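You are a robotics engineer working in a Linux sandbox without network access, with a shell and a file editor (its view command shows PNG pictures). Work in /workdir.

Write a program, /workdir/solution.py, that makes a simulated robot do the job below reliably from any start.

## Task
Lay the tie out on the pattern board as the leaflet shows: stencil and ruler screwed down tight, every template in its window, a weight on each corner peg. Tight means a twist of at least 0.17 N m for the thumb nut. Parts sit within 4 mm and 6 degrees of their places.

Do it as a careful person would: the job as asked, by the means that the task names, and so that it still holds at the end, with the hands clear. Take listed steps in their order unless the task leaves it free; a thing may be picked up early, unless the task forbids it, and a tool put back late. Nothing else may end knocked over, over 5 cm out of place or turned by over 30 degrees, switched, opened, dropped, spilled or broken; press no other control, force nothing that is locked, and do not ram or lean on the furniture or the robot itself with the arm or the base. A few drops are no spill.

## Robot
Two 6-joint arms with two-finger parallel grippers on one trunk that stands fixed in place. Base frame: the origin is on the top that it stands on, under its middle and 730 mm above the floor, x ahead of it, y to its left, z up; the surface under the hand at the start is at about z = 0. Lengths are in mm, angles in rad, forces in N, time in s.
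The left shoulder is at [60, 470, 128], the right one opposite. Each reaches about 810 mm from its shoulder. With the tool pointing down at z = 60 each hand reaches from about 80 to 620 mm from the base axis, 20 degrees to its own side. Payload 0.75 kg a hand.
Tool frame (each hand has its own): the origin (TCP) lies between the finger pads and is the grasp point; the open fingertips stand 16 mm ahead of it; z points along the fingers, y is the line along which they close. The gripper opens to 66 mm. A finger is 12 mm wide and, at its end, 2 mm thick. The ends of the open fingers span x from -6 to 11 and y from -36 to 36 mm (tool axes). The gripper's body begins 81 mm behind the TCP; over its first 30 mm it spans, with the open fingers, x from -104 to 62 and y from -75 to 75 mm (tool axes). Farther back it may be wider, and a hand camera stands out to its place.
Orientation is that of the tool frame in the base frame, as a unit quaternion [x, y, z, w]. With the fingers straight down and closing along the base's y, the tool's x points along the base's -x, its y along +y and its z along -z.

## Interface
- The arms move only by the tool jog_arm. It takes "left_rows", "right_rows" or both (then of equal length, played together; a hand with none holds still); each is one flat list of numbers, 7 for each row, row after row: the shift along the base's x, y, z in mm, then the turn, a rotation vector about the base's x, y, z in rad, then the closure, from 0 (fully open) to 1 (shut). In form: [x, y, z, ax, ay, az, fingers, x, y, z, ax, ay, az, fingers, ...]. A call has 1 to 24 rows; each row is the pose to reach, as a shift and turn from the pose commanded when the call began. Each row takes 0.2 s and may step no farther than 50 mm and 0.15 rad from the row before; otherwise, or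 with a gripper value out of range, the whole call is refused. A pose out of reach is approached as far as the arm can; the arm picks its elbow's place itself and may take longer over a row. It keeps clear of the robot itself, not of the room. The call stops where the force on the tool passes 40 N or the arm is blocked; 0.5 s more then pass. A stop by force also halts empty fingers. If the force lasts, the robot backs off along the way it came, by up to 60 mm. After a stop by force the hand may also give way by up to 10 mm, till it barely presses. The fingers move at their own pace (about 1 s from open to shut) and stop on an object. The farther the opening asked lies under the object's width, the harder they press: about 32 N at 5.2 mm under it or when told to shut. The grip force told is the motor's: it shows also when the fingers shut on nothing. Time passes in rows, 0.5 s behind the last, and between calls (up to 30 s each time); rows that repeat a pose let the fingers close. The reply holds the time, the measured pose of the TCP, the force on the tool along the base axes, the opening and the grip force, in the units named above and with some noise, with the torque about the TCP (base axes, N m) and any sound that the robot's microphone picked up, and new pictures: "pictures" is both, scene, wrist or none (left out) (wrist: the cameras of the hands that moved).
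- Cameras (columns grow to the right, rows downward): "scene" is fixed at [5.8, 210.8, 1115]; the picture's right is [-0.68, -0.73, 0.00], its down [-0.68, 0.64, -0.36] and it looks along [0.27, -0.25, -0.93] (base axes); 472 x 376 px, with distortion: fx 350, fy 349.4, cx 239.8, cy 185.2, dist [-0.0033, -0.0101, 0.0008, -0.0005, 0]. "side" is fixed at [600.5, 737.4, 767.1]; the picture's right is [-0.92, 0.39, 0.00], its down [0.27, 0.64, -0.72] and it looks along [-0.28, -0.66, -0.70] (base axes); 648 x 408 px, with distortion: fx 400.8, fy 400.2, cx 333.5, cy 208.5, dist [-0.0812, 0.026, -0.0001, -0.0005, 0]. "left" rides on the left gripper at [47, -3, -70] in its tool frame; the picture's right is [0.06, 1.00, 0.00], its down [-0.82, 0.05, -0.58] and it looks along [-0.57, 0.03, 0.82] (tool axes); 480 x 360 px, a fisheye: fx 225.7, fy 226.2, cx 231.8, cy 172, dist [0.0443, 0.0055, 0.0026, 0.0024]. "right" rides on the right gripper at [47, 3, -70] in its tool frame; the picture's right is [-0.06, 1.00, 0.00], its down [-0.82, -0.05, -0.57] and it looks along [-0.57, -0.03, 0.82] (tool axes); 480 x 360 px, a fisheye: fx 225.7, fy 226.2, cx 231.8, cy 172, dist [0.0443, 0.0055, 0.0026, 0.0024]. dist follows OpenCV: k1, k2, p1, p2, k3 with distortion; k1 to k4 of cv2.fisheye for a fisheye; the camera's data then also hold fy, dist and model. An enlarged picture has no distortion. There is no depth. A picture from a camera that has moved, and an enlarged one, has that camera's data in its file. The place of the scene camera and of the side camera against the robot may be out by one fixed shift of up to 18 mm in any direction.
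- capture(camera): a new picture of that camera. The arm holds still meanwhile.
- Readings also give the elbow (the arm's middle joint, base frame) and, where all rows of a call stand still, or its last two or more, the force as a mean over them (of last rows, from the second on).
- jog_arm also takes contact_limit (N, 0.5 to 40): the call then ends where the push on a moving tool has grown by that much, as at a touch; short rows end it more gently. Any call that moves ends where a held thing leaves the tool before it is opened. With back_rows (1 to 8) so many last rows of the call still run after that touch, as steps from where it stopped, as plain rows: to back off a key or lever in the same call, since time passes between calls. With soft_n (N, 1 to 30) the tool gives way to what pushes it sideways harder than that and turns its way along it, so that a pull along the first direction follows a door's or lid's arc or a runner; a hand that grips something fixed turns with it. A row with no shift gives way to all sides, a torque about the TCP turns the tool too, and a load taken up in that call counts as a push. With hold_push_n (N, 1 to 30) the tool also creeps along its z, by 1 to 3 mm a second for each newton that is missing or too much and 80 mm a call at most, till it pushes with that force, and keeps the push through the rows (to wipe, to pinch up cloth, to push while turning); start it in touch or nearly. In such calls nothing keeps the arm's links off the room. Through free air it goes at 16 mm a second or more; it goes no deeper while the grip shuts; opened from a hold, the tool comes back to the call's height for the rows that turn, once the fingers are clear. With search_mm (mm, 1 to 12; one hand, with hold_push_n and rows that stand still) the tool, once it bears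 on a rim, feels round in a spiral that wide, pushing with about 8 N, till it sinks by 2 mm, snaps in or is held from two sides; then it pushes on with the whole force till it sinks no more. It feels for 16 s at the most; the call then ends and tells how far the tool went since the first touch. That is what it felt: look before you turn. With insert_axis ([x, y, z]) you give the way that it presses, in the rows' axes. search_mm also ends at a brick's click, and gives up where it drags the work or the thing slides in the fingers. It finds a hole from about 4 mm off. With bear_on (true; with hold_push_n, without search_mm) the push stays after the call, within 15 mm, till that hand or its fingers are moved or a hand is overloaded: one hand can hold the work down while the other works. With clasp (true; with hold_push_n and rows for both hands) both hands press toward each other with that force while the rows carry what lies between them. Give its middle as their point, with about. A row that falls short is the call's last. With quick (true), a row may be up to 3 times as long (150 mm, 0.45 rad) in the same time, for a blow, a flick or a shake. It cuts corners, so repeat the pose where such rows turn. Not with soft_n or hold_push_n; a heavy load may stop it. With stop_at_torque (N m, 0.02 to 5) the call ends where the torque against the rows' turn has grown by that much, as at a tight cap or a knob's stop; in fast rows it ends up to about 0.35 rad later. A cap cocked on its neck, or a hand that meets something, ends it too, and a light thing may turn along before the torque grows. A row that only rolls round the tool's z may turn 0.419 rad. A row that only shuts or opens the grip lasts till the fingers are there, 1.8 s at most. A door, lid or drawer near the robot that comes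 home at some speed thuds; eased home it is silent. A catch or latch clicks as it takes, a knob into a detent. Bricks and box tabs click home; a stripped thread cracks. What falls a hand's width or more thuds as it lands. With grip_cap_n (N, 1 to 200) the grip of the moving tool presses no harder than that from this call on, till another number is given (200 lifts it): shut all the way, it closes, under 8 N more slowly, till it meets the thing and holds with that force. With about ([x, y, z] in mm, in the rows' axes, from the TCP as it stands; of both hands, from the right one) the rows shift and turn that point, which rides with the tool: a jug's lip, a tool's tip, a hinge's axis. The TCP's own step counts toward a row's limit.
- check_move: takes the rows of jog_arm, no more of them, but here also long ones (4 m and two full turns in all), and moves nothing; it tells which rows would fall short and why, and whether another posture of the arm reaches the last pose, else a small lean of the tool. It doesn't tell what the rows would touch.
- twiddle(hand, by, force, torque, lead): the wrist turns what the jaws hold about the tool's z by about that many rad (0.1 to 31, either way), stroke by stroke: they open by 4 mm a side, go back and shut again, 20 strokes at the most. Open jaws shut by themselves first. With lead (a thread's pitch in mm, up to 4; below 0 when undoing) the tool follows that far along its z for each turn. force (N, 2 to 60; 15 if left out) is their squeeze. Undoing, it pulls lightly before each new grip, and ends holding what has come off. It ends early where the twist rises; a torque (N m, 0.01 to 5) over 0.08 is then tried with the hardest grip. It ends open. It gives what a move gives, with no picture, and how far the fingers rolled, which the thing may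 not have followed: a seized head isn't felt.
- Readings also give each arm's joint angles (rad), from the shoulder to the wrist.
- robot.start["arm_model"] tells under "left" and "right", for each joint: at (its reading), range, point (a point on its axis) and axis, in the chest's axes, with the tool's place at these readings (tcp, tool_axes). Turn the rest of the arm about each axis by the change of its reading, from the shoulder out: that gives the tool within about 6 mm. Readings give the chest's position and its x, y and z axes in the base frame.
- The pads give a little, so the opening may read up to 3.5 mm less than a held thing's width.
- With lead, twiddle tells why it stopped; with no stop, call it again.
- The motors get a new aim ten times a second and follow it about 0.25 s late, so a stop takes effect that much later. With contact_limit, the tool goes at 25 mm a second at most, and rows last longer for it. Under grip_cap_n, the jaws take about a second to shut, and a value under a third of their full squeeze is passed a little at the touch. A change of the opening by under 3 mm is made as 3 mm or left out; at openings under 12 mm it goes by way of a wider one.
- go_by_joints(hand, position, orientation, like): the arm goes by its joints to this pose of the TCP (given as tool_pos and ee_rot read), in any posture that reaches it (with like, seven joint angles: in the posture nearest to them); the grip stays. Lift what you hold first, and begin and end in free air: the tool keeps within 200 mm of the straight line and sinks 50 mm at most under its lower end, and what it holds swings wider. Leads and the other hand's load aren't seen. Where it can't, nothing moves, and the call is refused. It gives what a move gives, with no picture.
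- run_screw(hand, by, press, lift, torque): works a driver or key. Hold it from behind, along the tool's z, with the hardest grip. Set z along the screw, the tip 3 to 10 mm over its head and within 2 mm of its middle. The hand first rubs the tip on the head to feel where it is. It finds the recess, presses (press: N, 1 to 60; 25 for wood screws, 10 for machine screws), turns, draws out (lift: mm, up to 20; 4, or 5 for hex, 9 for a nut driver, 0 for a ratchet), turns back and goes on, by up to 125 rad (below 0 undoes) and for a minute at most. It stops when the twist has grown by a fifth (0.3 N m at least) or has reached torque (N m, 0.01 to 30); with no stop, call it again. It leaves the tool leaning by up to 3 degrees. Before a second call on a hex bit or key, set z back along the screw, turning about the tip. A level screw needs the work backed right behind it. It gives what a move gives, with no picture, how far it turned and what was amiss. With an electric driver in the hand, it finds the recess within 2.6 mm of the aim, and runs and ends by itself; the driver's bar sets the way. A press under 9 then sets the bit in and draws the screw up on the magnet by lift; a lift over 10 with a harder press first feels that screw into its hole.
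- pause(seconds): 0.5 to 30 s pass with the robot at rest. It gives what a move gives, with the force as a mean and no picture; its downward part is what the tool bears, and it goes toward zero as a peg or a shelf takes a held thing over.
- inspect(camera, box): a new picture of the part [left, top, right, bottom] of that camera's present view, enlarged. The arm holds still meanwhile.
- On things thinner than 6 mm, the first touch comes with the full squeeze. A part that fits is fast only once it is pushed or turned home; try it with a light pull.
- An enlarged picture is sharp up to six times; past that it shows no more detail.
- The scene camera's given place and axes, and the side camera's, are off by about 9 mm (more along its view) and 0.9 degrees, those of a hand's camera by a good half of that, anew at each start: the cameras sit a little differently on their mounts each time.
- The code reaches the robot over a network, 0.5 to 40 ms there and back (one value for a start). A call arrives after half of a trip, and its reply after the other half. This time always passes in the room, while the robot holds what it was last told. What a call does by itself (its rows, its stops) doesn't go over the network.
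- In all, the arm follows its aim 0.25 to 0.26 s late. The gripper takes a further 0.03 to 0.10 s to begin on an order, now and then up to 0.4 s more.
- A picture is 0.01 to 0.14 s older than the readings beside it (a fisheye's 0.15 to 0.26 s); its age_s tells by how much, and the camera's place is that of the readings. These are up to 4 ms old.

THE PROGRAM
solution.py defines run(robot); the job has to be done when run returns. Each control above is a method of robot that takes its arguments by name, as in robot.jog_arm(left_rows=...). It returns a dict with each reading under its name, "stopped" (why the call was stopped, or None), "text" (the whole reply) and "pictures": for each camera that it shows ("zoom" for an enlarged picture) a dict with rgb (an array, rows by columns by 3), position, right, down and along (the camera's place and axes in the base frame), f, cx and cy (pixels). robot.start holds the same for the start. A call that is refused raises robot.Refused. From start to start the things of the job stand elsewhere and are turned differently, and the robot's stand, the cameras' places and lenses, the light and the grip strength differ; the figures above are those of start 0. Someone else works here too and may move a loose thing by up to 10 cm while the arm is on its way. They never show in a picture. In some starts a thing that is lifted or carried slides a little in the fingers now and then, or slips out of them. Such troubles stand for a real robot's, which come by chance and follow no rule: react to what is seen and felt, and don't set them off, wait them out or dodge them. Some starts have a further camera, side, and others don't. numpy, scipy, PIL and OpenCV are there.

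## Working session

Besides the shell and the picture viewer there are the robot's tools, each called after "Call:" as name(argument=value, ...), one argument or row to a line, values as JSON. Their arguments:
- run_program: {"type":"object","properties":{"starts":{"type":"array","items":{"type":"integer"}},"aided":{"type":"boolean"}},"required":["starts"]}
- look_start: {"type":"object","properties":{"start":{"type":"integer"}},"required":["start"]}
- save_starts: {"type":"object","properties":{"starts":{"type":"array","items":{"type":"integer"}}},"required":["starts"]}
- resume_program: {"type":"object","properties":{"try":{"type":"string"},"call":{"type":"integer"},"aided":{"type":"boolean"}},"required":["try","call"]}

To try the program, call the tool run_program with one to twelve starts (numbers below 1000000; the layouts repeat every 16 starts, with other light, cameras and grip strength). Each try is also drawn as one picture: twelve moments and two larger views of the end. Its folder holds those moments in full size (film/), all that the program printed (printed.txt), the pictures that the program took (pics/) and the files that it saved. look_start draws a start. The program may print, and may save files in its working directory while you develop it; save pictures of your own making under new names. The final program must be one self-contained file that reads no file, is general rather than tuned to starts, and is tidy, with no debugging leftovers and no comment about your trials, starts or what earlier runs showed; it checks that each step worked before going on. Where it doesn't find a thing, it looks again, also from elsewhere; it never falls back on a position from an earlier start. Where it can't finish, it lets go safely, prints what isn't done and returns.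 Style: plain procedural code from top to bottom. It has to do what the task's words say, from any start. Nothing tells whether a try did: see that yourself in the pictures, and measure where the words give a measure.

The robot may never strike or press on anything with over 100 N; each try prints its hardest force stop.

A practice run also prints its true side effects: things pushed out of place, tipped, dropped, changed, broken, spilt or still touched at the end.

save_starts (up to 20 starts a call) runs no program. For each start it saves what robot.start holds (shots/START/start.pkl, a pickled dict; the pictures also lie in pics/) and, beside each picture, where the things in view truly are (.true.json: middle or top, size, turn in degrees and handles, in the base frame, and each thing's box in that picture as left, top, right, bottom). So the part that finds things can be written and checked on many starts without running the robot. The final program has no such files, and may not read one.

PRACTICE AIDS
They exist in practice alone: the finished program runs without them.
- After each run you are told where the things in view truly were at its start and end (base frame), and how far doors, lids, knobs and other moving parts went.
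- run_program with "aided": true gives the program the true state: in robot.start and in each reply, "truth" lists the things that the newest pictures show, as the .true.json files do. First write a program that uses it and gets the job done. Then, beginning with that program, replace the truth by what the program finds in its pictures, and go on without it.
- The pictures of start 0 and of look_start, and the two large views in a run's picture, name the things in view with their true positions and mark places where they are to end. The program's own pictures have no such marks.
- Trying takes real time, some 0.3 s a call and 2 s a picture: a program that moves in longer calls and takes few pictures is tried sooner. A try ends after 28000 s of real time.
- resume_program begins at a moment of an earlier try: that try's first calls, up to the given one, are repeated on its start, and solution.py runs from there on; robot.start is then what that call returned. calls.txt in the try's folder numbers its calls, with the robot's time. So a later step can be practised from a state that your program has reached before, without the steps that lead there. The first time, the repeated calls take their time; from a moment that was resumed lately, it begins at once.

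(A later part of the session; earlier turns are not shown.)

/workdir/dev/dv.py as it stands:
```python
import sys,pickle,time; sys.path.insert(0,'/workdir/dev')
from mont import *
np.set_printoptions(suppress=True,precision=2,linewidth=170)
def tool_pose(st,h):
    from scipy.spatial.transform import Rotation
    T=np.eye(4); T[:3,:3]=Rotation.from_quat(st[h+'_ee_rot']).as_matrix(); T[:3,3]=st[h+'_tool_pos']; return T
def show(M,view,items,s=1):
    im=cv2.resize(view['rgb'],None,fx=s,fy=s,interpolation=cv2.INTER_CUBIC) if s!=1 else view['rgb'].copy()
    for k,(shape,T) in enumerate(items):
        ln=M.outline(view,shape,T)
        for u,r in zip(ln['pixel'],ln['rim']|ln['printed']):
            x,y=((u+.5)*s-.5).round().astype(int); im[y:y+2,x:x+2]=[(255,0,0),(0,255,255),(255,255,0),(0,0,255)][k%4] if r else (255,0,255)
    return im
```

```bash
cd /workdir; cat dev/p5_fit.py dev/p6_run.py dev/z_log.py dev/rp.py
```

```text
# ---------------------------------------------------------------- fitting parts

ENTRY = dict({colour: 6.0 for colour in WINDOWS}, stencil=STUD_HIGH, ruler=STUD_HIGH - STENCIL_THICK,
             nut=STUD_HIGH - NUT_SEAT, weight=PEG_HIGH)
NUT_ROOM = 38.0
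RELAYS = [(140, 0, 0), (130, 70, 0), (130, -70, 0), (100, 0, 0)]
ROLL, TIGHT = 2.7, 0.2  # half of a stroke's turn; the least twist to ask for, with a margin


def lever(arm):
    return norm((arm.pose[:3, 3] - arm.shoulder)[:2])


def press(arm, depth):
    """Lowers the tool by the shoulder alone, which disturbs its place least, till it is that deep or bears on something."""
    level, aim = arm.pose[2, 3] - depth, arm.angles + SHOULDER * play(arm)
    for _ in range(9):
        aim = aim + SHOULDER * 3 / lever(arm)
        reply = jog(arm, [aim])
        if arm.pose[2, 3] < level or reply['stopped'] or reply[arm.hand + '_ft_force'][2] > 5:
            break


def insert(job, arm, part):
    """Brings the held part over its place and taps till it sinks in, then lets go. Tells whether it did."""
    entry, inlay = ENTRY[part.kind], part.kind in WINDOWS
    goal = easiest(job, arm, part.kind, job.board @ part.goal, inv(arm.hold))[1]
    seat, random = inv(job.board) @ goal, np.random.default_rng(len(job.failed))
    within = (1.5, 1.5, 4, 1.5) if part.kind == 'weight' else (0.6, 1.3, 4 if part.kind == 'nut' else 0.4, 1.2)
    travel(job, arm, above(goal @ inv(arm.hold), entry + 12))

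    def offset():
        return (arm.pose @ arm.hold - goal)[:3, 3]

    for tap in range(15):
        if tap % 3 == 0:
            view = look(arm)
            measure_hold(arm)
            goal = follow_board(job, arm, view, 'stencil' if inlay else 'board') @ seat
        aside = frame(np.r_[random.normal(size=2) * 0.5 * (tap > 1), entry])
        angles = solved(arm, aside @ goal @ inv(arm.hold), arm.angles + arm.offsets)
        start = chain(arm, angles - SHOULDER * (4.5 if inlay else 2.5) / lever(arm))[0]
        n=len(LOG)  # dev
        move(arm, start, 6)
        settle(arm, start, within)
        n=len(LOG)-n; s0=np.r_[offset(),np.degrees(turn_of(inv(goal)@arm.pose@arm.hold))]  # dev
        press(arm, offset()[2] - (0.5 if inlay else entry - 3))
        dbg('tap',n,s0,offset())
        if offset()[2] < (1.2 if inlay else entry - 2.8):
            break
        move(arm, above(arm.pose, entry + 4 - offset()[2]), 6)
    else:
        return False
    if not inlay:
        move(arm, frame([*offset()[:2], 6 if part.kind == 'nut' else -2]) @ goal @ inv(arm.hold), 4)
        dbg('down',offset())
    let_go(arm, 6 if part.kind == 'ruler' else 10)
    return True


def roll(arm, to, step, **options):
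    """Turns the last joint alone, so that the tool stays in its place."""
    count = int(abs(to - arm.aim[5]) / step) + 1
    return jog(arm, [np.r_[arm.aim[:5], angle] for angle in np.linspace(arm.aim[5], to, count + 1)[1:]], **options)


def sight_nut(job, arm, part):
    """Measures a nut on its stud; the board is taken to have gone along with it. Tells whether it was made out."""
    view = look(arm, carried(part.pose, EZ * NUT_HIGH), 22)
    for shift, slack in ((1.5, 3), (4, None)):
        found = measured(view, 'nut', part.pose, (shift, shift, 1.5), (0.1, 0.1, 9), slack)
        dbg('  nut',found['share'],(found['pose']-job.board@part.goal)[:3,3],[(t['centre'],t['yaw'],t['tilt']) for t in TRUTH.get('now',[]) if t['name']=='thumb nut' and norm((t['centre']-part.pose[:3,3])[:2])<30])
        if found['share'] > 0.5:
            part.pose = flat(*found['pose'][:3, 3])
            job.board = frame((part.pose - job.board @ part.goal)[:3, 3] * [1, 1, 0]) @ job.board
            return True
    return False


def screw_down(job, arm, part):
    """Runs a nut down its stud stroke by stroke, then tightens it with the hardest grip. Tells whether it is tight."""
    seat = (job.board @ part.goal)[2, 3]
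    level, part.pose = seat + 3.5 + TIP, flat(*part.pose[:3, 3])
    seated, hard_strokes, confirmed, unseen = False, 0, 0, 0
    make_way(job, arm)
    for stroke in range(26):
        start = ROLL - 0.8 * ((hard_strokes + unseen) % 4) * (seated or unseen > 0)
        if stroke == 0 or arm.adrift and not seated:
            rise(arm, level + 30)
            travel(job, arm, pointing(*part.pose[:2, 3], level + 30, bearing(arm, part.pose[:3, 3]) + start))
            fix_command(arm)
        if abs(arm.opening - NUT_ROOM) > 3:
            set_fingers(arm, NUT_ROOM)
        roll(arm, start, 0.4)
        unseen = 0 if sight_nut(job, arm, part) else unseen + 1
        if unseen == 3:
            break
        if unseen:
            continue
        tool = pointing(*part.pose[:2, 3], level, yaw_of(arm.pose @ DOWN))
        if miss(arm, tool)[1] > 9:
            move(arm, tool, 6)
        n=len(LOG)  # dev
        settle(arm, tool, (1.0, 1.5, 9, 1.2))
        set_fingers(arm, 0, grip_cap_n=200 if seated else 14)
        dbg('  shut',len(LOG)-n,arm.opening,(arm.pose-tool)[:3,3],miss(arm,tool)[3])
        if seated:
            reply = roll(arm, arm.aim[5] - 0.4, 0.03, stop_at_torque=max(TIGHT, TIGHT + 0.04 - 0.015 * hard_strokes))
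        else:
            reply = roll(arm, -ROLL, 0.4 if part.pose[2, 3] > seat + 1.7 else 0.16, stop_at_torque=0.1)
        dbg('stroke',seated,(arm.pose-tool)[:3,3],miss(arm,tool)[3],arm.angles[5],arm.opening,reply[arm.hand+'_grasp_force'],reply[arm.hand+'_wrist_torque'][2],(reply['stopped'] or '')[:50],reply.get('sound') or '')
        twisted = 'torque' in (reply['stopped'] or '')
        hard_strokes, confirmed = hard_strokes + seated, confirmed + (seated and twisted)
        seated = twisted or seated and (confirmed > 0 or reply[arm.hand + '_wrist_torque'][2] > 0.08)
        set_fingers(arm, NUT_ROOM)
        if confirmed == 2:
            break
    rise(arm, level + 25)
    if unseen:
        seek(job, arm, part)
    return confirmed == 2


def in_place(job, arm, part):
    """Tells whether the hand's camera sees the part lie in its place."""
    view = look(arm)
    close = view if RADIUS_OF[part.kind] > 100 else close_up(arm, part.kind, carried(job.board @ part.goal, EZ * 5), 12)
    goal = follow_board(job, arm, view, 'stencil' if part.kind in WINDOWS else 'board') @ part.goal
    close = hidden(job, arm, close, part.kind)
    seated = measured(close, part.kind, goal, (0.8, 0.8, 0.1), (0.1, 0.1, 1), 2)
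    found = likelier(seated, measured(close, part.kind, goal, 2, 4, 3))
    off = inv(goal) @ found['pose']
    dbg('verify',part.kind,found is seated,seated['merit'],found['share'],found['count'],found['merit'],off[:3,3],np.degrees(turn_of(off)))
    return found['share'] > 0.6 and norm(off[:3, 3]) < 3 and tilt_of(off) < 0.05


def verify(job, arm, part):
    """Checks a part's place from where the hand is, and if that fails from other sides."""
    rise(arm, 105)
    place = (job.board @ part.goal)[:3, 3]
    way = bearing(arm, place)
    stands = [pointing(*(place - turn(EZ * way) @ EX * 25)[:2], 110, way + spin) for spin in (0, 1.4, -1.4)]
    part.done = in_place(job, arm, part)
    for stand in stands:
        if not part.done and strain(job, arm, stand) < np.inf:
            travel(job, arm, stand)
            part.done = in_place(job, arm, part)
    if part.done:
        part.pose = job.board @ part.goal
    else:
        seek(job, arm, part)


def stand_up(job, part):
    """Takes a fallen nut with the hand leaning one way, and sets it down with the hand leaning the other way."""
    tilt = tilt_of(part.pose)
    cost, arm, grip, width = cheapest((taking(job, arm, part, part.pose, grip, width) + 8 * max(0.6, tilt_of(grip @ DOWN)), arm, grip, width)
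                                      for arm in job.arms for grip, width in grips('nut', tilt))
    dbg('STAND UP',arm.hand,cost,np.degrees(tilt),np.degrees(tilt_of(part.pose@grip@DOWN)))
    if cost < np.inf and pick(job, arm, part, grip, width):
        place = free_spot(job, part, [carried(job.board, (x, arm.side * y, MAT_TOP - BOARD_TOP)) for x, y in ((0, 290), (-50, 340), (60, 260))])
        left = max(0, tilt_of(grip @ DOWN) - 0.68)
        pose = frame(place, turn(-EY * left))
        set_down(job, arm, easiest(job, arm, 'nut', above(pose, MAT_TOP - lowest('nut', pose)), inv(arm.hold))[1])
        seek(job, arm, part)


def bring(job, part):
    """One step toward a part's place: stands it up, hands it over by way of the table, fits it or screws it down."""
    goal = job.board @ part.goal
    if part.kind == 'nut' and norm((part.pose - goal)[:2, 3]) < 11 and tilt_of(part.pose) < 0.5:
        arm, part.pose = arm_beside(job, goal), frame((*goal[:2, 3], part.pose[2, 3]))
        if screw_down(job, arm, part):
            verify(job, arm, part)
        return
    if part.kind == 'nut' and tilt_of(part.pose) > 0.3:
        stand_up(job, part)
        return
    takers = [arm_beside(job, goal)] if part.kind == 'nut' else job.arms
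    plan, relay = best_grip(job, takers, part, part.pose, goal), None
    if plan[0] > 3:
        place = free_spot(job, part, RELAYS)
        stops = [flat(*place, yaw) for yaw in np.arange(1 if part.kind in ROUND else 8) * np.pi / 4]
        firsts = [best_grip(job, job.arms, part, part.pose, stop) for stop in stops]
        cost, first, stop = cheapest((first[0] + best_grip(job, takers, part, stop, goal)[0], first, stop)
                                     for first, stop in zip(firsts, stops))
        if cost < plan[0] - 0.5:
            plan, relay = first, stop
    cost, arm, grip, width = plan
    dbg('INSTALL',part.kind,arm and arm.hand,cost,relay is not None,width,arm and np.degrees(tilt_of(grip@DOWN)))
    if cost == np.inf:
        part.pose = None
    elif pick(job, arm, part, grip, width):
        if relay is not None:
            set_down(job, arm, easiest(job, arm, part.kind, relay, inv(arm.hold))[1])
        elif not insert(job, arm, part):
            job.failed.append(part.pose @ grip)
            set_down(job, arm, part.pose)
        elif part.kind != 'nut':
            verify(job, arm, part)


def install(job, part):
    """Brings the nearest part of the right kind to this place, with several tries. Tells whether it is there."""
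    for _ in range(10):
        kin = [other for other in job.parts if other.kind == part.kind and not other.done]
        if all(other.pose is None for other in kin):
            survey(job, job.arms)
        _, nearest = cheapest((norm((other.pose - job.board @ part.goal)[:3, 3]), other) for other in kin if other.pose is not None)[:2]
        if nearest is None:
            return False
        part.pose, nearest.pose = nearest.pose, part.pose
        try:
            bring(job, part)
        except Dropped:
            arm = next(arm for arm in job.arms if arm.held)
            dbg('DROPPED',part.kind,arm.pose[:3,3])
            arm.held = None
            seek(job, arm, part)
        if part.done:
            return True
    return False


# ---------------------------------------------------------------- the job

def lay_out(job):
    """Does the leaflet's steps in their order, and stops at the first that can't be done."""
    for arm in job.arms:
        rest(arm)
    if not find_board(job):
        print('The pattern board was not found.')
        return
    for arm in job.arms:
        if not (calibrate(job, arm) or calibrate(job, arm)):
            print('The', arm.hand, 'arm could not be calibrated.')
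            return
    survey(job, job.arms)
    for number, part in enumerate(job.parts):
        checkpoint('p%d'%number,job)  # dev
        if not install(job, part):
            return
    checkpoint('end',job)  # dev


def withdraw(job, arm):
    """Puts down whatever the hand still holds, and takes it clear of the table."""
    try:
        if arm.held:
            set_down(job, arm, arm.held.pose)
    except Dropped:
        arm.held = None
    rise(arm, 130)
    set_fingers(arm, WIDEST)
    rest(arm)


def run(robot):
    job = new_job(robot)
    try:
        lay_out(job)
    except robot.Refused as refusal:
        print('The robot refused a move:', refusal)
    for arm in sorted(job.arms, key=lambda arm: arm.side * arm.pose[1, 3]):
        withdraw(job, arm)
    missing = [part.kind + ' template' * (part.kind in WINDOWS) for part in job.parts if not part.done]
    print('Not in place: ' + ', '.join(missing) if missing else 'The tie is laid out.')


# ---- dev harness
import pickle as _pk, traceback as _tb
LOG=[]; TRUTH={}; TAG=['']
class Proxy:
    def __init__(s,robot):
        s._r=robot; s.Refused=robot.Refused; s.start=robot.start; s._rec('start',{},robot.start)
    def _rec(s,name,kw,r):
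        q=dict(r); q['pictures']={c:dict(p,rgb=cv2.imencode('.png',p['rgb'],[cv2.IMWRITE_PNG_COMPRESSION,1])[1]) for c,p in (r.get('pictures') or {}).items()} if not type(s._r).__name__=='Replay' else {}
        LOG.append(dict(name=name,kw=kw,r=q,tag=TAG[0]))
        if r.get('truth'): TRUTH['now']=r['truth']
        if r.get('stopped') and 'as much as was asked' not in r['stopped']: print('  [%d] STOPPED'%(len(LOG)-1),r['stopped'][:150])
        for l in r['text'].split('\n'):
            if name=='jog_arm' and ('reach' in l or 'short' in l or 'sound' in l or 'heard' in l): print('  [%d]'%(len(LOG)-1),l[:200])
    def __getattr__(s,name):
        def f(**kw):
            try: r=getattr(s._r,name)(**kw)
            except s._r.Refused as e:
                LOG.append(dict(name=name,kw=kw,r=None,tag=str(e))); print('REFUSED',name,e); raise
            s._rec(name,kw,r); return r
        return f
def dbg(*a):
    print('[%d]'%(len(LOG)-1),*[np.round(x,2) if isinstance(x,(np.ndarray,float)) else x for x in a])
def checkpoint(name,job):
    rs=[(o,o.robot) for o in job.arms+[job]]
    for o,r in rs: o.robot=None
    _pk.dump((len(LOG)-1+BASE[0],job),open('cp_%s.pkl'%name,'wb')); print('checkpoint',name,len(LOG)-1+BASE[0])
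    for o,r in rs: o.robot=r
BASE=[0]
def restore(robot,path):
    import glob
    n,job=_pk.load(open(sorted(glob.glob('/workdir/runs/'+path+'.pkl'))[-1],'rb')); BASE[0]=n; job.robot=robot
    for a in job.arms:
        a.robot=robot; p=a.pose; note(a,robot.start); print('restored',a.hand,np.round(np.abs(p-a.pose).max(),2))
    return job
VIEWS=[]
_look=look
def look(arm,*a,**k):
    v=_look(arm,*a,**k); VIEWS.append(dict(i=len(LOG)-1,tag=TAG[0],hand=arm.hand,eye=v['eye'],mount=arm.mount,opening=arm.opening,white=arm.white,pose=arm.pose,fits=[])); v['log']=VIEWS[-1]; return v
_fit=fit
def fit(view,shape,pose,*a,**k):
    f=_fit(view,shape,pose,*a,**k)
    if 'log' in view: view['log']['fits'].append(([n for n in SHAPES if SHAPES[n]['point'] is shape['point']],pose,f['pose'],f['share'],f['merit'],f['count'])); view['log']['blockers']=[dict(hulls=b['hulls'],plates=[(p[0],None,p[2]) for p in b['plates']]) for b in view['blockers']]
    return f
_run=run
def run(robot):
    np.set_printoptions(suppress=True,precision=2,linewidth=200)
    try: _run(Proxy(robot))
    except Exception: print(_tb.format_exc())
    if not type(robot).__name__=='Replay': _pk.dump(LOG,open('log.pkl','wb')); _pk.dump(VIEWS,open('views.pkl','wb'))
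import sys,pickle,time,glob; sys.path.insert(0,'/workdir/dev'); sys.path.insert(0,'/workdir')
from dv import *
def load(run):
    run=sorted(glob.glob('/workdir/runs/'+run+'*'))[0] if not run.startswith('/') else run
    return pickle.load(open(run+'/log.pkl','rb'))
def reply(e):
    r=dict(e['r']); r['pictures']={c:dict(p,rgb=cv2.imdecode(p['rgb'],1)) for c,p in r['pictures'].items()}; return r
def pic(e): return list(reply(e)['pictures'].values())[0]
class End(BaseException): pass
class Replay:
    replay=1
    class Refused(Exception): pass
    def __init__(s,L,stop=None): s.L=L; s.i=0; s.stop=stop or len(L); s.start=reply(L[0])
    def __getattr__(s,name):
        def f(**kw):
            s.i+=1
            if s.i>=min(s.stop+1,len(s.L)) or s.L[s.i]['name']!=name: print('replay ends at',s.i,name); raise End()
            if s.L[s.i]['r'] is None: raise s.Refused(s.L[s.i]['tag'])
            return reply(s.L[s.i])
        return f
def build(*parts):
    import types; M=types.ModuleType('M'); src=''.join(open('/workdir/dev/'+p+'.py').read() for p in parts)
    open('/tmp/_m.py','w').write(src); exec(compile(src,'/tmp/_m.py','exec'),M.__dict__); return M
def views(run):
    run=sorted(glob.glob('/workdir/runs/'+run+'*'))[0]; return pickle.load(open(run+'/views.pkl','rb'))
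def rebuilt(M,L,v,fingers=True):
    from numpy.linalg import inv
    return dict(M.prepared(pic(L[v['i']]),v['white'],[M.placed(M.finger_shape(v['opening']),inv(v['mount']))] if fingers else []),eye=v['eye'])
def sheet(M,run,lo,hi,path='/workdir/v/a1.png',cols=4,size=None,pick=None):
    L=load(run); ims=[];lab=[]
    for v in views(run):
        if (lo<=v['i']<=hi) if pick is None else v['i'] in pick:
            w=rebuilt(M,L,v); best={}
            for f in v['fits']:
                if f[0] and (f[0][0] not in best or f[4]>best[f[0][0]][4]): best[f[0][0]]=f
            ims.append(show(M,w,[(M.SHAPES[k],f[2]) for k,f in best.items()])); lab.append('%d %s'%(v['i'],' '.join('%s %.2f'%(k,f[3]) for k,f in best.items())))
    mont(ims,path,cols,size,lab)
ALL=("p1_vision","p2_arm","p3_find","p4_handle","p5_fit")
```

```bash
cd /workdir; ls dev; cat dev/t57.py dev/t59.py dev/t61.py dev/t32.py; cat dev/mk.sh
```

```text
b.sh
c1.py
dv.py
e1.py
e10.py
e11.py
e12.py
e13.py
e14.py
e2.py
e3.py
e4.py
e5.py
e6.py
e7.py
e8.py
e9.py
eng0.py
f1.py
g1.py
g2.pkl
g2.py
g3.py
g4.py
g5.py
g6.py
g7.py
holds.pkl
k1.py
k2.py
kin.pkl
mk.sh
mont.py
mounts.pkl
old2_p4.py
old3_p1.py
old3_p3.py
old3_p4.py
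old3_p5.py
old_p1.py
old_p2.py
old_p4.py
old_p5.py
p1_vision.py
p2_arm.py
p3_find.py
p4_handle.py
p5_fit.py
p6_run.py
rp.py
s1.py
s2.py
s3.py
s4.py
t0.py
t30.py
t31.py
t32.py
t33.py
t34.py
t35.py
t36.py
t40.py
t41.py
t42.py
t43.py
t44.py
t45.py
t46.py
t47.py
t48.py
t49.py
t50.py
t51.py
t52.py
t53.py
t54.py
t55.py
t56.py
t57.py
t58.py
t59.py
t60.py
t61.py
t62.py
t63.py
x_lib.py
z_log.py
from t55 import *
def hold_fit(w,d,shape,sig=((1.2,.7,2.5),(1,3.5,1)),lam=0.008):
    mount=d['v']['mount']; P=inv(mount)@d['pick']; g=inv(mount)@M.frame((M.PAD_X,0,M.TIP-5))
    spread=M.doubt(g,*sig); best=None
    for z in (0,2.5,5,8):
      for pitch in (0,-.12,.12):
        f=M.fit(w,shape,P,spread,8,g@M.frame((0,0,z),M.turn(M.EY*pitch))@inv(g)@P)
        t=M.twist_of(f['pose']@inv(P)); f['score']=f['merit']-lam*t@inv(spread)@t
        if best is None or f['score']>best['score']: best=f
    tw=M.twist_of(inv(g)@best['pose']@inv(P)@g); tw[3:]*=57.3
    return best,tw
if __name__=='__main__':
  ims=[];lab=[];E=[]
  par=[float(a) for a in sys.argv[1:]]
  for d in D:
    w=view_of(d); shape=M.template_shape(d['kind'],*par); f,tw=hold_fit(w,d,shape)
    e=err(d,f['pose']) if d['truth'] else None
    if e is not None: E.append(e)
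    print(d['run'][2:],d['i'],d['kind'],int(d['first']),'%.2f %.2f'%(f['share'],f['merit']),tw.round(1),'' if e is None else e.round(1))
    ims.append(show(M,w,[(shape,f['pose'])])[:400]); lab.append('%s %d'%(d['run'],d['i']))
  E=np.array(E); print(E.mean(0),E.std(0))
  pickle.dump((ims,lab),open('/tmp/ims.pkl','wb'))
from t57 import *
ORDER=('blue', 'red', 'orange', 'purple', 'yellow', 'teal', 'pink')
def assembly(kind,board,temps=True):
    sh=[M.SHAPES['stencil'],M.blind(M.placed(M.SHAPES['ruler'],M.flat(-63,0,4)))]
    sh+=[M.blind(M.placed(M.SHAPES['nut'],M.flat(*a,9))) for a in M.STUDS]
    for k in ORDER[:ORDER.index(kind)]:
        t=M.placed(M.template_shape(k,.52,.8,.05),M.flat(*M.centroid(M.WINDOWS[k]),0)); sh.append(t if temps else M.blind(t))
    if board: sh.append(M.SHAPES['board'])
    return M.joined(*sh)
if __name__=='__main__':
  R={}
  for d in D:
    if not d['truth']: continue
    w=view_of(d); shape=M.template_shape(d['kind'],.52,.8,.05); f,tw=hold_fit(w,d,shape,((1.2,.7,2.5),(.7,3,.7)))
    wide=view_of(d,'wide'); bl=[M.placed(shape,f['pose'])]
    w['blockers']+=bl; wide['blockers']+=bl
    R.setdefault('old',[]).append(err(d,f['pose'])); out=[]
    for name,board,temps in (('st',0,0),('temps',0,1),('all',1,1)):
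        A=assembly(d['kind'],board,temps); S=d['stencil']; eye=d['v']['eye']
        # level prior
        B=eye@S; B=M.flat(*B[:2,3],24.0,M.yaw_of(B)); S=inv(eye)@B
        at=inv(eye)@M.frame((eye@f['pose'])[:3,3])
        sp=M.doubt(at,(2,2,.8),(.25,.25,.7))
        a=M.fit(wide,A,S,sp,8); R.setdefault(name+' wide',[]).append(err(d,f['pose'],a['pose']))
        sp2=inv(inv(sp)+a['told'])+M.doubt(at,.3,.1)
        b=M.fit(w,A,a['pose'],sp2,6); R.setdefault(name+' zoom',[]).append(err(d,f['pose'],b['pose']))
        out+=['%.2f %3d %.2f %3d'%(a['share'],a['count'],b['share'],b['count']),R[name+' zoom'][-1][:3].round(1)]
    print(d['run'][2:],d['i'],d['kind'],*out[2:])
  for k,E in R.items(): E=np.array(E); print(k,E.mean(0)[:3],E.std(0)[:3])
from t59 import *
for run in ('024_start0','024_start7'):
    L=load(run); C=[]
    for j in range(1,len(L)-2):
        if L[j]['name'] in('capture','inspect') and L[j-1]['name']=='jog_arm':
            p=list(L[j]['r']['pictures'].values())[0]; h='left' if 'left_rows' in L[j-1]['kw'] else 'right'
            if L[j]['kw']['camera']!=h: continue
            T=tool_pose(L[j-1]['r'],h); p0=L[0]['r']['pictures'][h]; m=inv(tool_pose(L[0]['r'],h))@M.read_pose(p0)
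            c=[norm((T@m)[:3,3]-p['position'])]
            if L[j+1]['name']=='inspect': c.append(norm((T@m)[:3,3]-list(L[j+1]['r']['pictures'].values())[0]['position']))
            else: c.append(np.nan)
            C.append(c)
    C=np.array(C); print(run,len(C),np.nanpercentile(C,[50,80,90,97,100],axis=0).T)
def assembly(kind,board,temps):
    sh=[M.SHAPES['stencil'],M.placed(M.SHAPES['ruler'],M.flat(-63,0,4)) if board==2 else M.blind(M.placed(M.SHAPES['ruler'],M.flat(-63,0,4)))]
    sh+=[M.blind(M.placed(M.SHAPES['nut'],M.flat(*a,9))) for a in M.STUDS]
    for k in ORDER[:ORDER.index(kind)]:
        t=M.placed(M.template_shape(k,.52,.8,.05),M.flat(*M.centroid(M.WINDOWS[k]),0)); sh.append(M.only(t,slice(None,None,temps)) if temps else M.blind(t))
    if board: sh.append(M.SHAPES['board'])
    return M.joined(*sh)
R={};G={};grp=0
for d in D:
    grp+=d['first']
    if not d['truth']: continue
    w=view_of(d); shape=M.template_shape(d['kind'],.52,.8,.05); f,tw=hold_fit(w,d,shape,((1.2,.7,2.5),(.7,3,.7)))
    wide=view_of(d,'wide'); bl=[M.placed(shape,f['pose'])]
    w['blockers']+=bl; wide['blockers']+=bl; eye=d['v']['eye']; goal=np.r_[M.centroid(M.WINDOWS[d['kind']]),0]
    def rec(name,S):
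        if d['i'] not in (674,508): R.setdefault(name,[]).append(err(d,f['pose'],S))
        G.setdefault(name,{}).setdefault(grp,[]).append(M.carried(eye@S,goal))
    rec('old',d['stencil'])
    for board,temps in ((0,0),(1,0),(1,1),(1,5),(2,5)):
        A=assembly(d['kind'],board,temps); S=d['stencil']
        B=eye@S; B=M.flat(*B[:2,3],24.0,M.yaw_of(B)); S=inv(eye)@B
        at=inv(eye)@M.frame((eye@f['pose'])[:3,3])
        sp=M.doubt(at,(2,2,.8),(.25,.25,.7))
        a=M.fit(wide,A,S,sp,8); rec('%d%d wide'%(board,temps),a['pose'])
        sp2=inv(inv(sp)+a['told'])+M.doubt(at,(.3,.3,.1),.05)
        b=M.fit(w,A,a['pose'],sp2,6); rec('%d%d zoom'%(board,temps),b['pose'])
for k,E in R.items():
    E=np.array(E); g=np.vstack([np.array(x)-np.mean(x,0) for x in G[k].values() if len(x)>2]); print(k,E.mean(0)[:3],E.std(0)[:3],'repeat',g.std(0))
from rp import *
M=build('p1_vision','p2_arm','p3_find')
from numpy.linalg import inv
KIND={'tie stencil':['stencil'],'guide ruler':['ruler'],'knot template':['red'],'upper blade template':['blue'],'middle blade template':['yellow'],'lower blade template':['purple'],'tip template':['orange'],'collar template':['teal','pink'],'pattern weight':['weight'],'thumb nut':['nut'],'pattern board':['board']}
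def view_of(L,v): return dict(M.prepared(pic(L[v[0]]),v[6],[M.placed(M.finger_shape(v[5]),inv(v[4]))]),eye=M.frame((0,0,3))@v[3])
def centre(kind,P):
    c=np.vstack([c for c,f in M.BODIES[kind]]); lo,hi=c.min(0),c.max(0)
    if kind in('stencil',): hi[2]=24
    lo[2]=0
    return M.carried(P,(lo+hi)/2)
if __name__=='__main__':
  for s in map(int,sys.argv[2:]):
    L=load('012_start%d'%s); V,B=pickle.load(open('/workdir/runs/012_start%d/views.pkl'%s,'rb')); T=L[0]['r']['truth']
    def nearest(kind,p):
        t=min([t for t in T if kind in KIND[t['name']]],key=lambda t:np.linalg.norm(np.array(t['centre'])-p)); return t
    if sys.argv[1]=='look':
      for v in V:
        if v[1]!='lookout': continue
        w=view_of(L,v); out=[]; t0=time.time()
        for kind in M.BODIES:
            if kind=='board': continue
            for p in M.patches(w,kind,np.r_[w['eye'][:2,3]+[60,0],14],330):
                d=np.linalg.norm((np.array(nearest(kind,p)['centre'])-p)[:2]); out.append('%s:%d'%(kind,d)+(str(p[:2].astype(int)) if d>25 else ''))
        print(s,v[2],w['eye'][:2,3].round(),' '.join(out),'%.1fs'%(time.time()-t0))
    else:
      ims=[];lab=[]
      for v in V:
        if v[1]=='lookout': continue
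        w=view_of(L,v)
        if (w.get('model')=='fisheye')!=(sys.argv[1]=='fish'): continue
        ray=w['eye'][:3,:3]@M.sight(w,[[240,100 if sys.argv[1]=='fish' else 240]])[0]; mid=w['eye'][:3,3]+ray*(14-w['eye'][2,3])/ray[2]
        best=None;t0=time.time()
        for kind in KIND[v[1]]:
            ps=M.patches(w,kind,mid,M.RADIUS_OF[kind]+60)
            if ps and (best is None or np.linalg.norm(ps[0]-mid)<np.linalg.norm(best[1]-mid)): best=(kind,ps[0])
        if best is None: print(s,v[1],'no patch'); ims.append(w['rgb']); lab.append('none'); continue
        kind,p=best; f=M.recognise(w,kind,p); c=centre(kind,f['pose']); t=nearest(kind,c)
        print(s,kind,'%.2f %d %.2f'%(f['share'],f['count'],f['merit']),(c-t['centre']).round(1),'yaw %.1f tilt %.1f/%d'%(np.degrees(M.wrapped(M.yaw_of(f['pose'])-np.radians(t['yaw']+90))),np.degrees(M.tilt_of(f['pose'])),t['tilt']),'%.1fs'%(time.time()-t0))
        ims.append(show(M,w,[(M.SHAPES[kind],inv(w['eye'])@f['pose'])])); lab.append(kind)
      mont(ims,'/workdir/v/r%d.png'%s,5,0.75,lab)
#!/bin/sh
# usage: mk.sh parts... ; builds solution.py with the dev harness
cd /workdir && cat "$@" dev/z_log.py > solution.py && python3 -c "import solution"
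```

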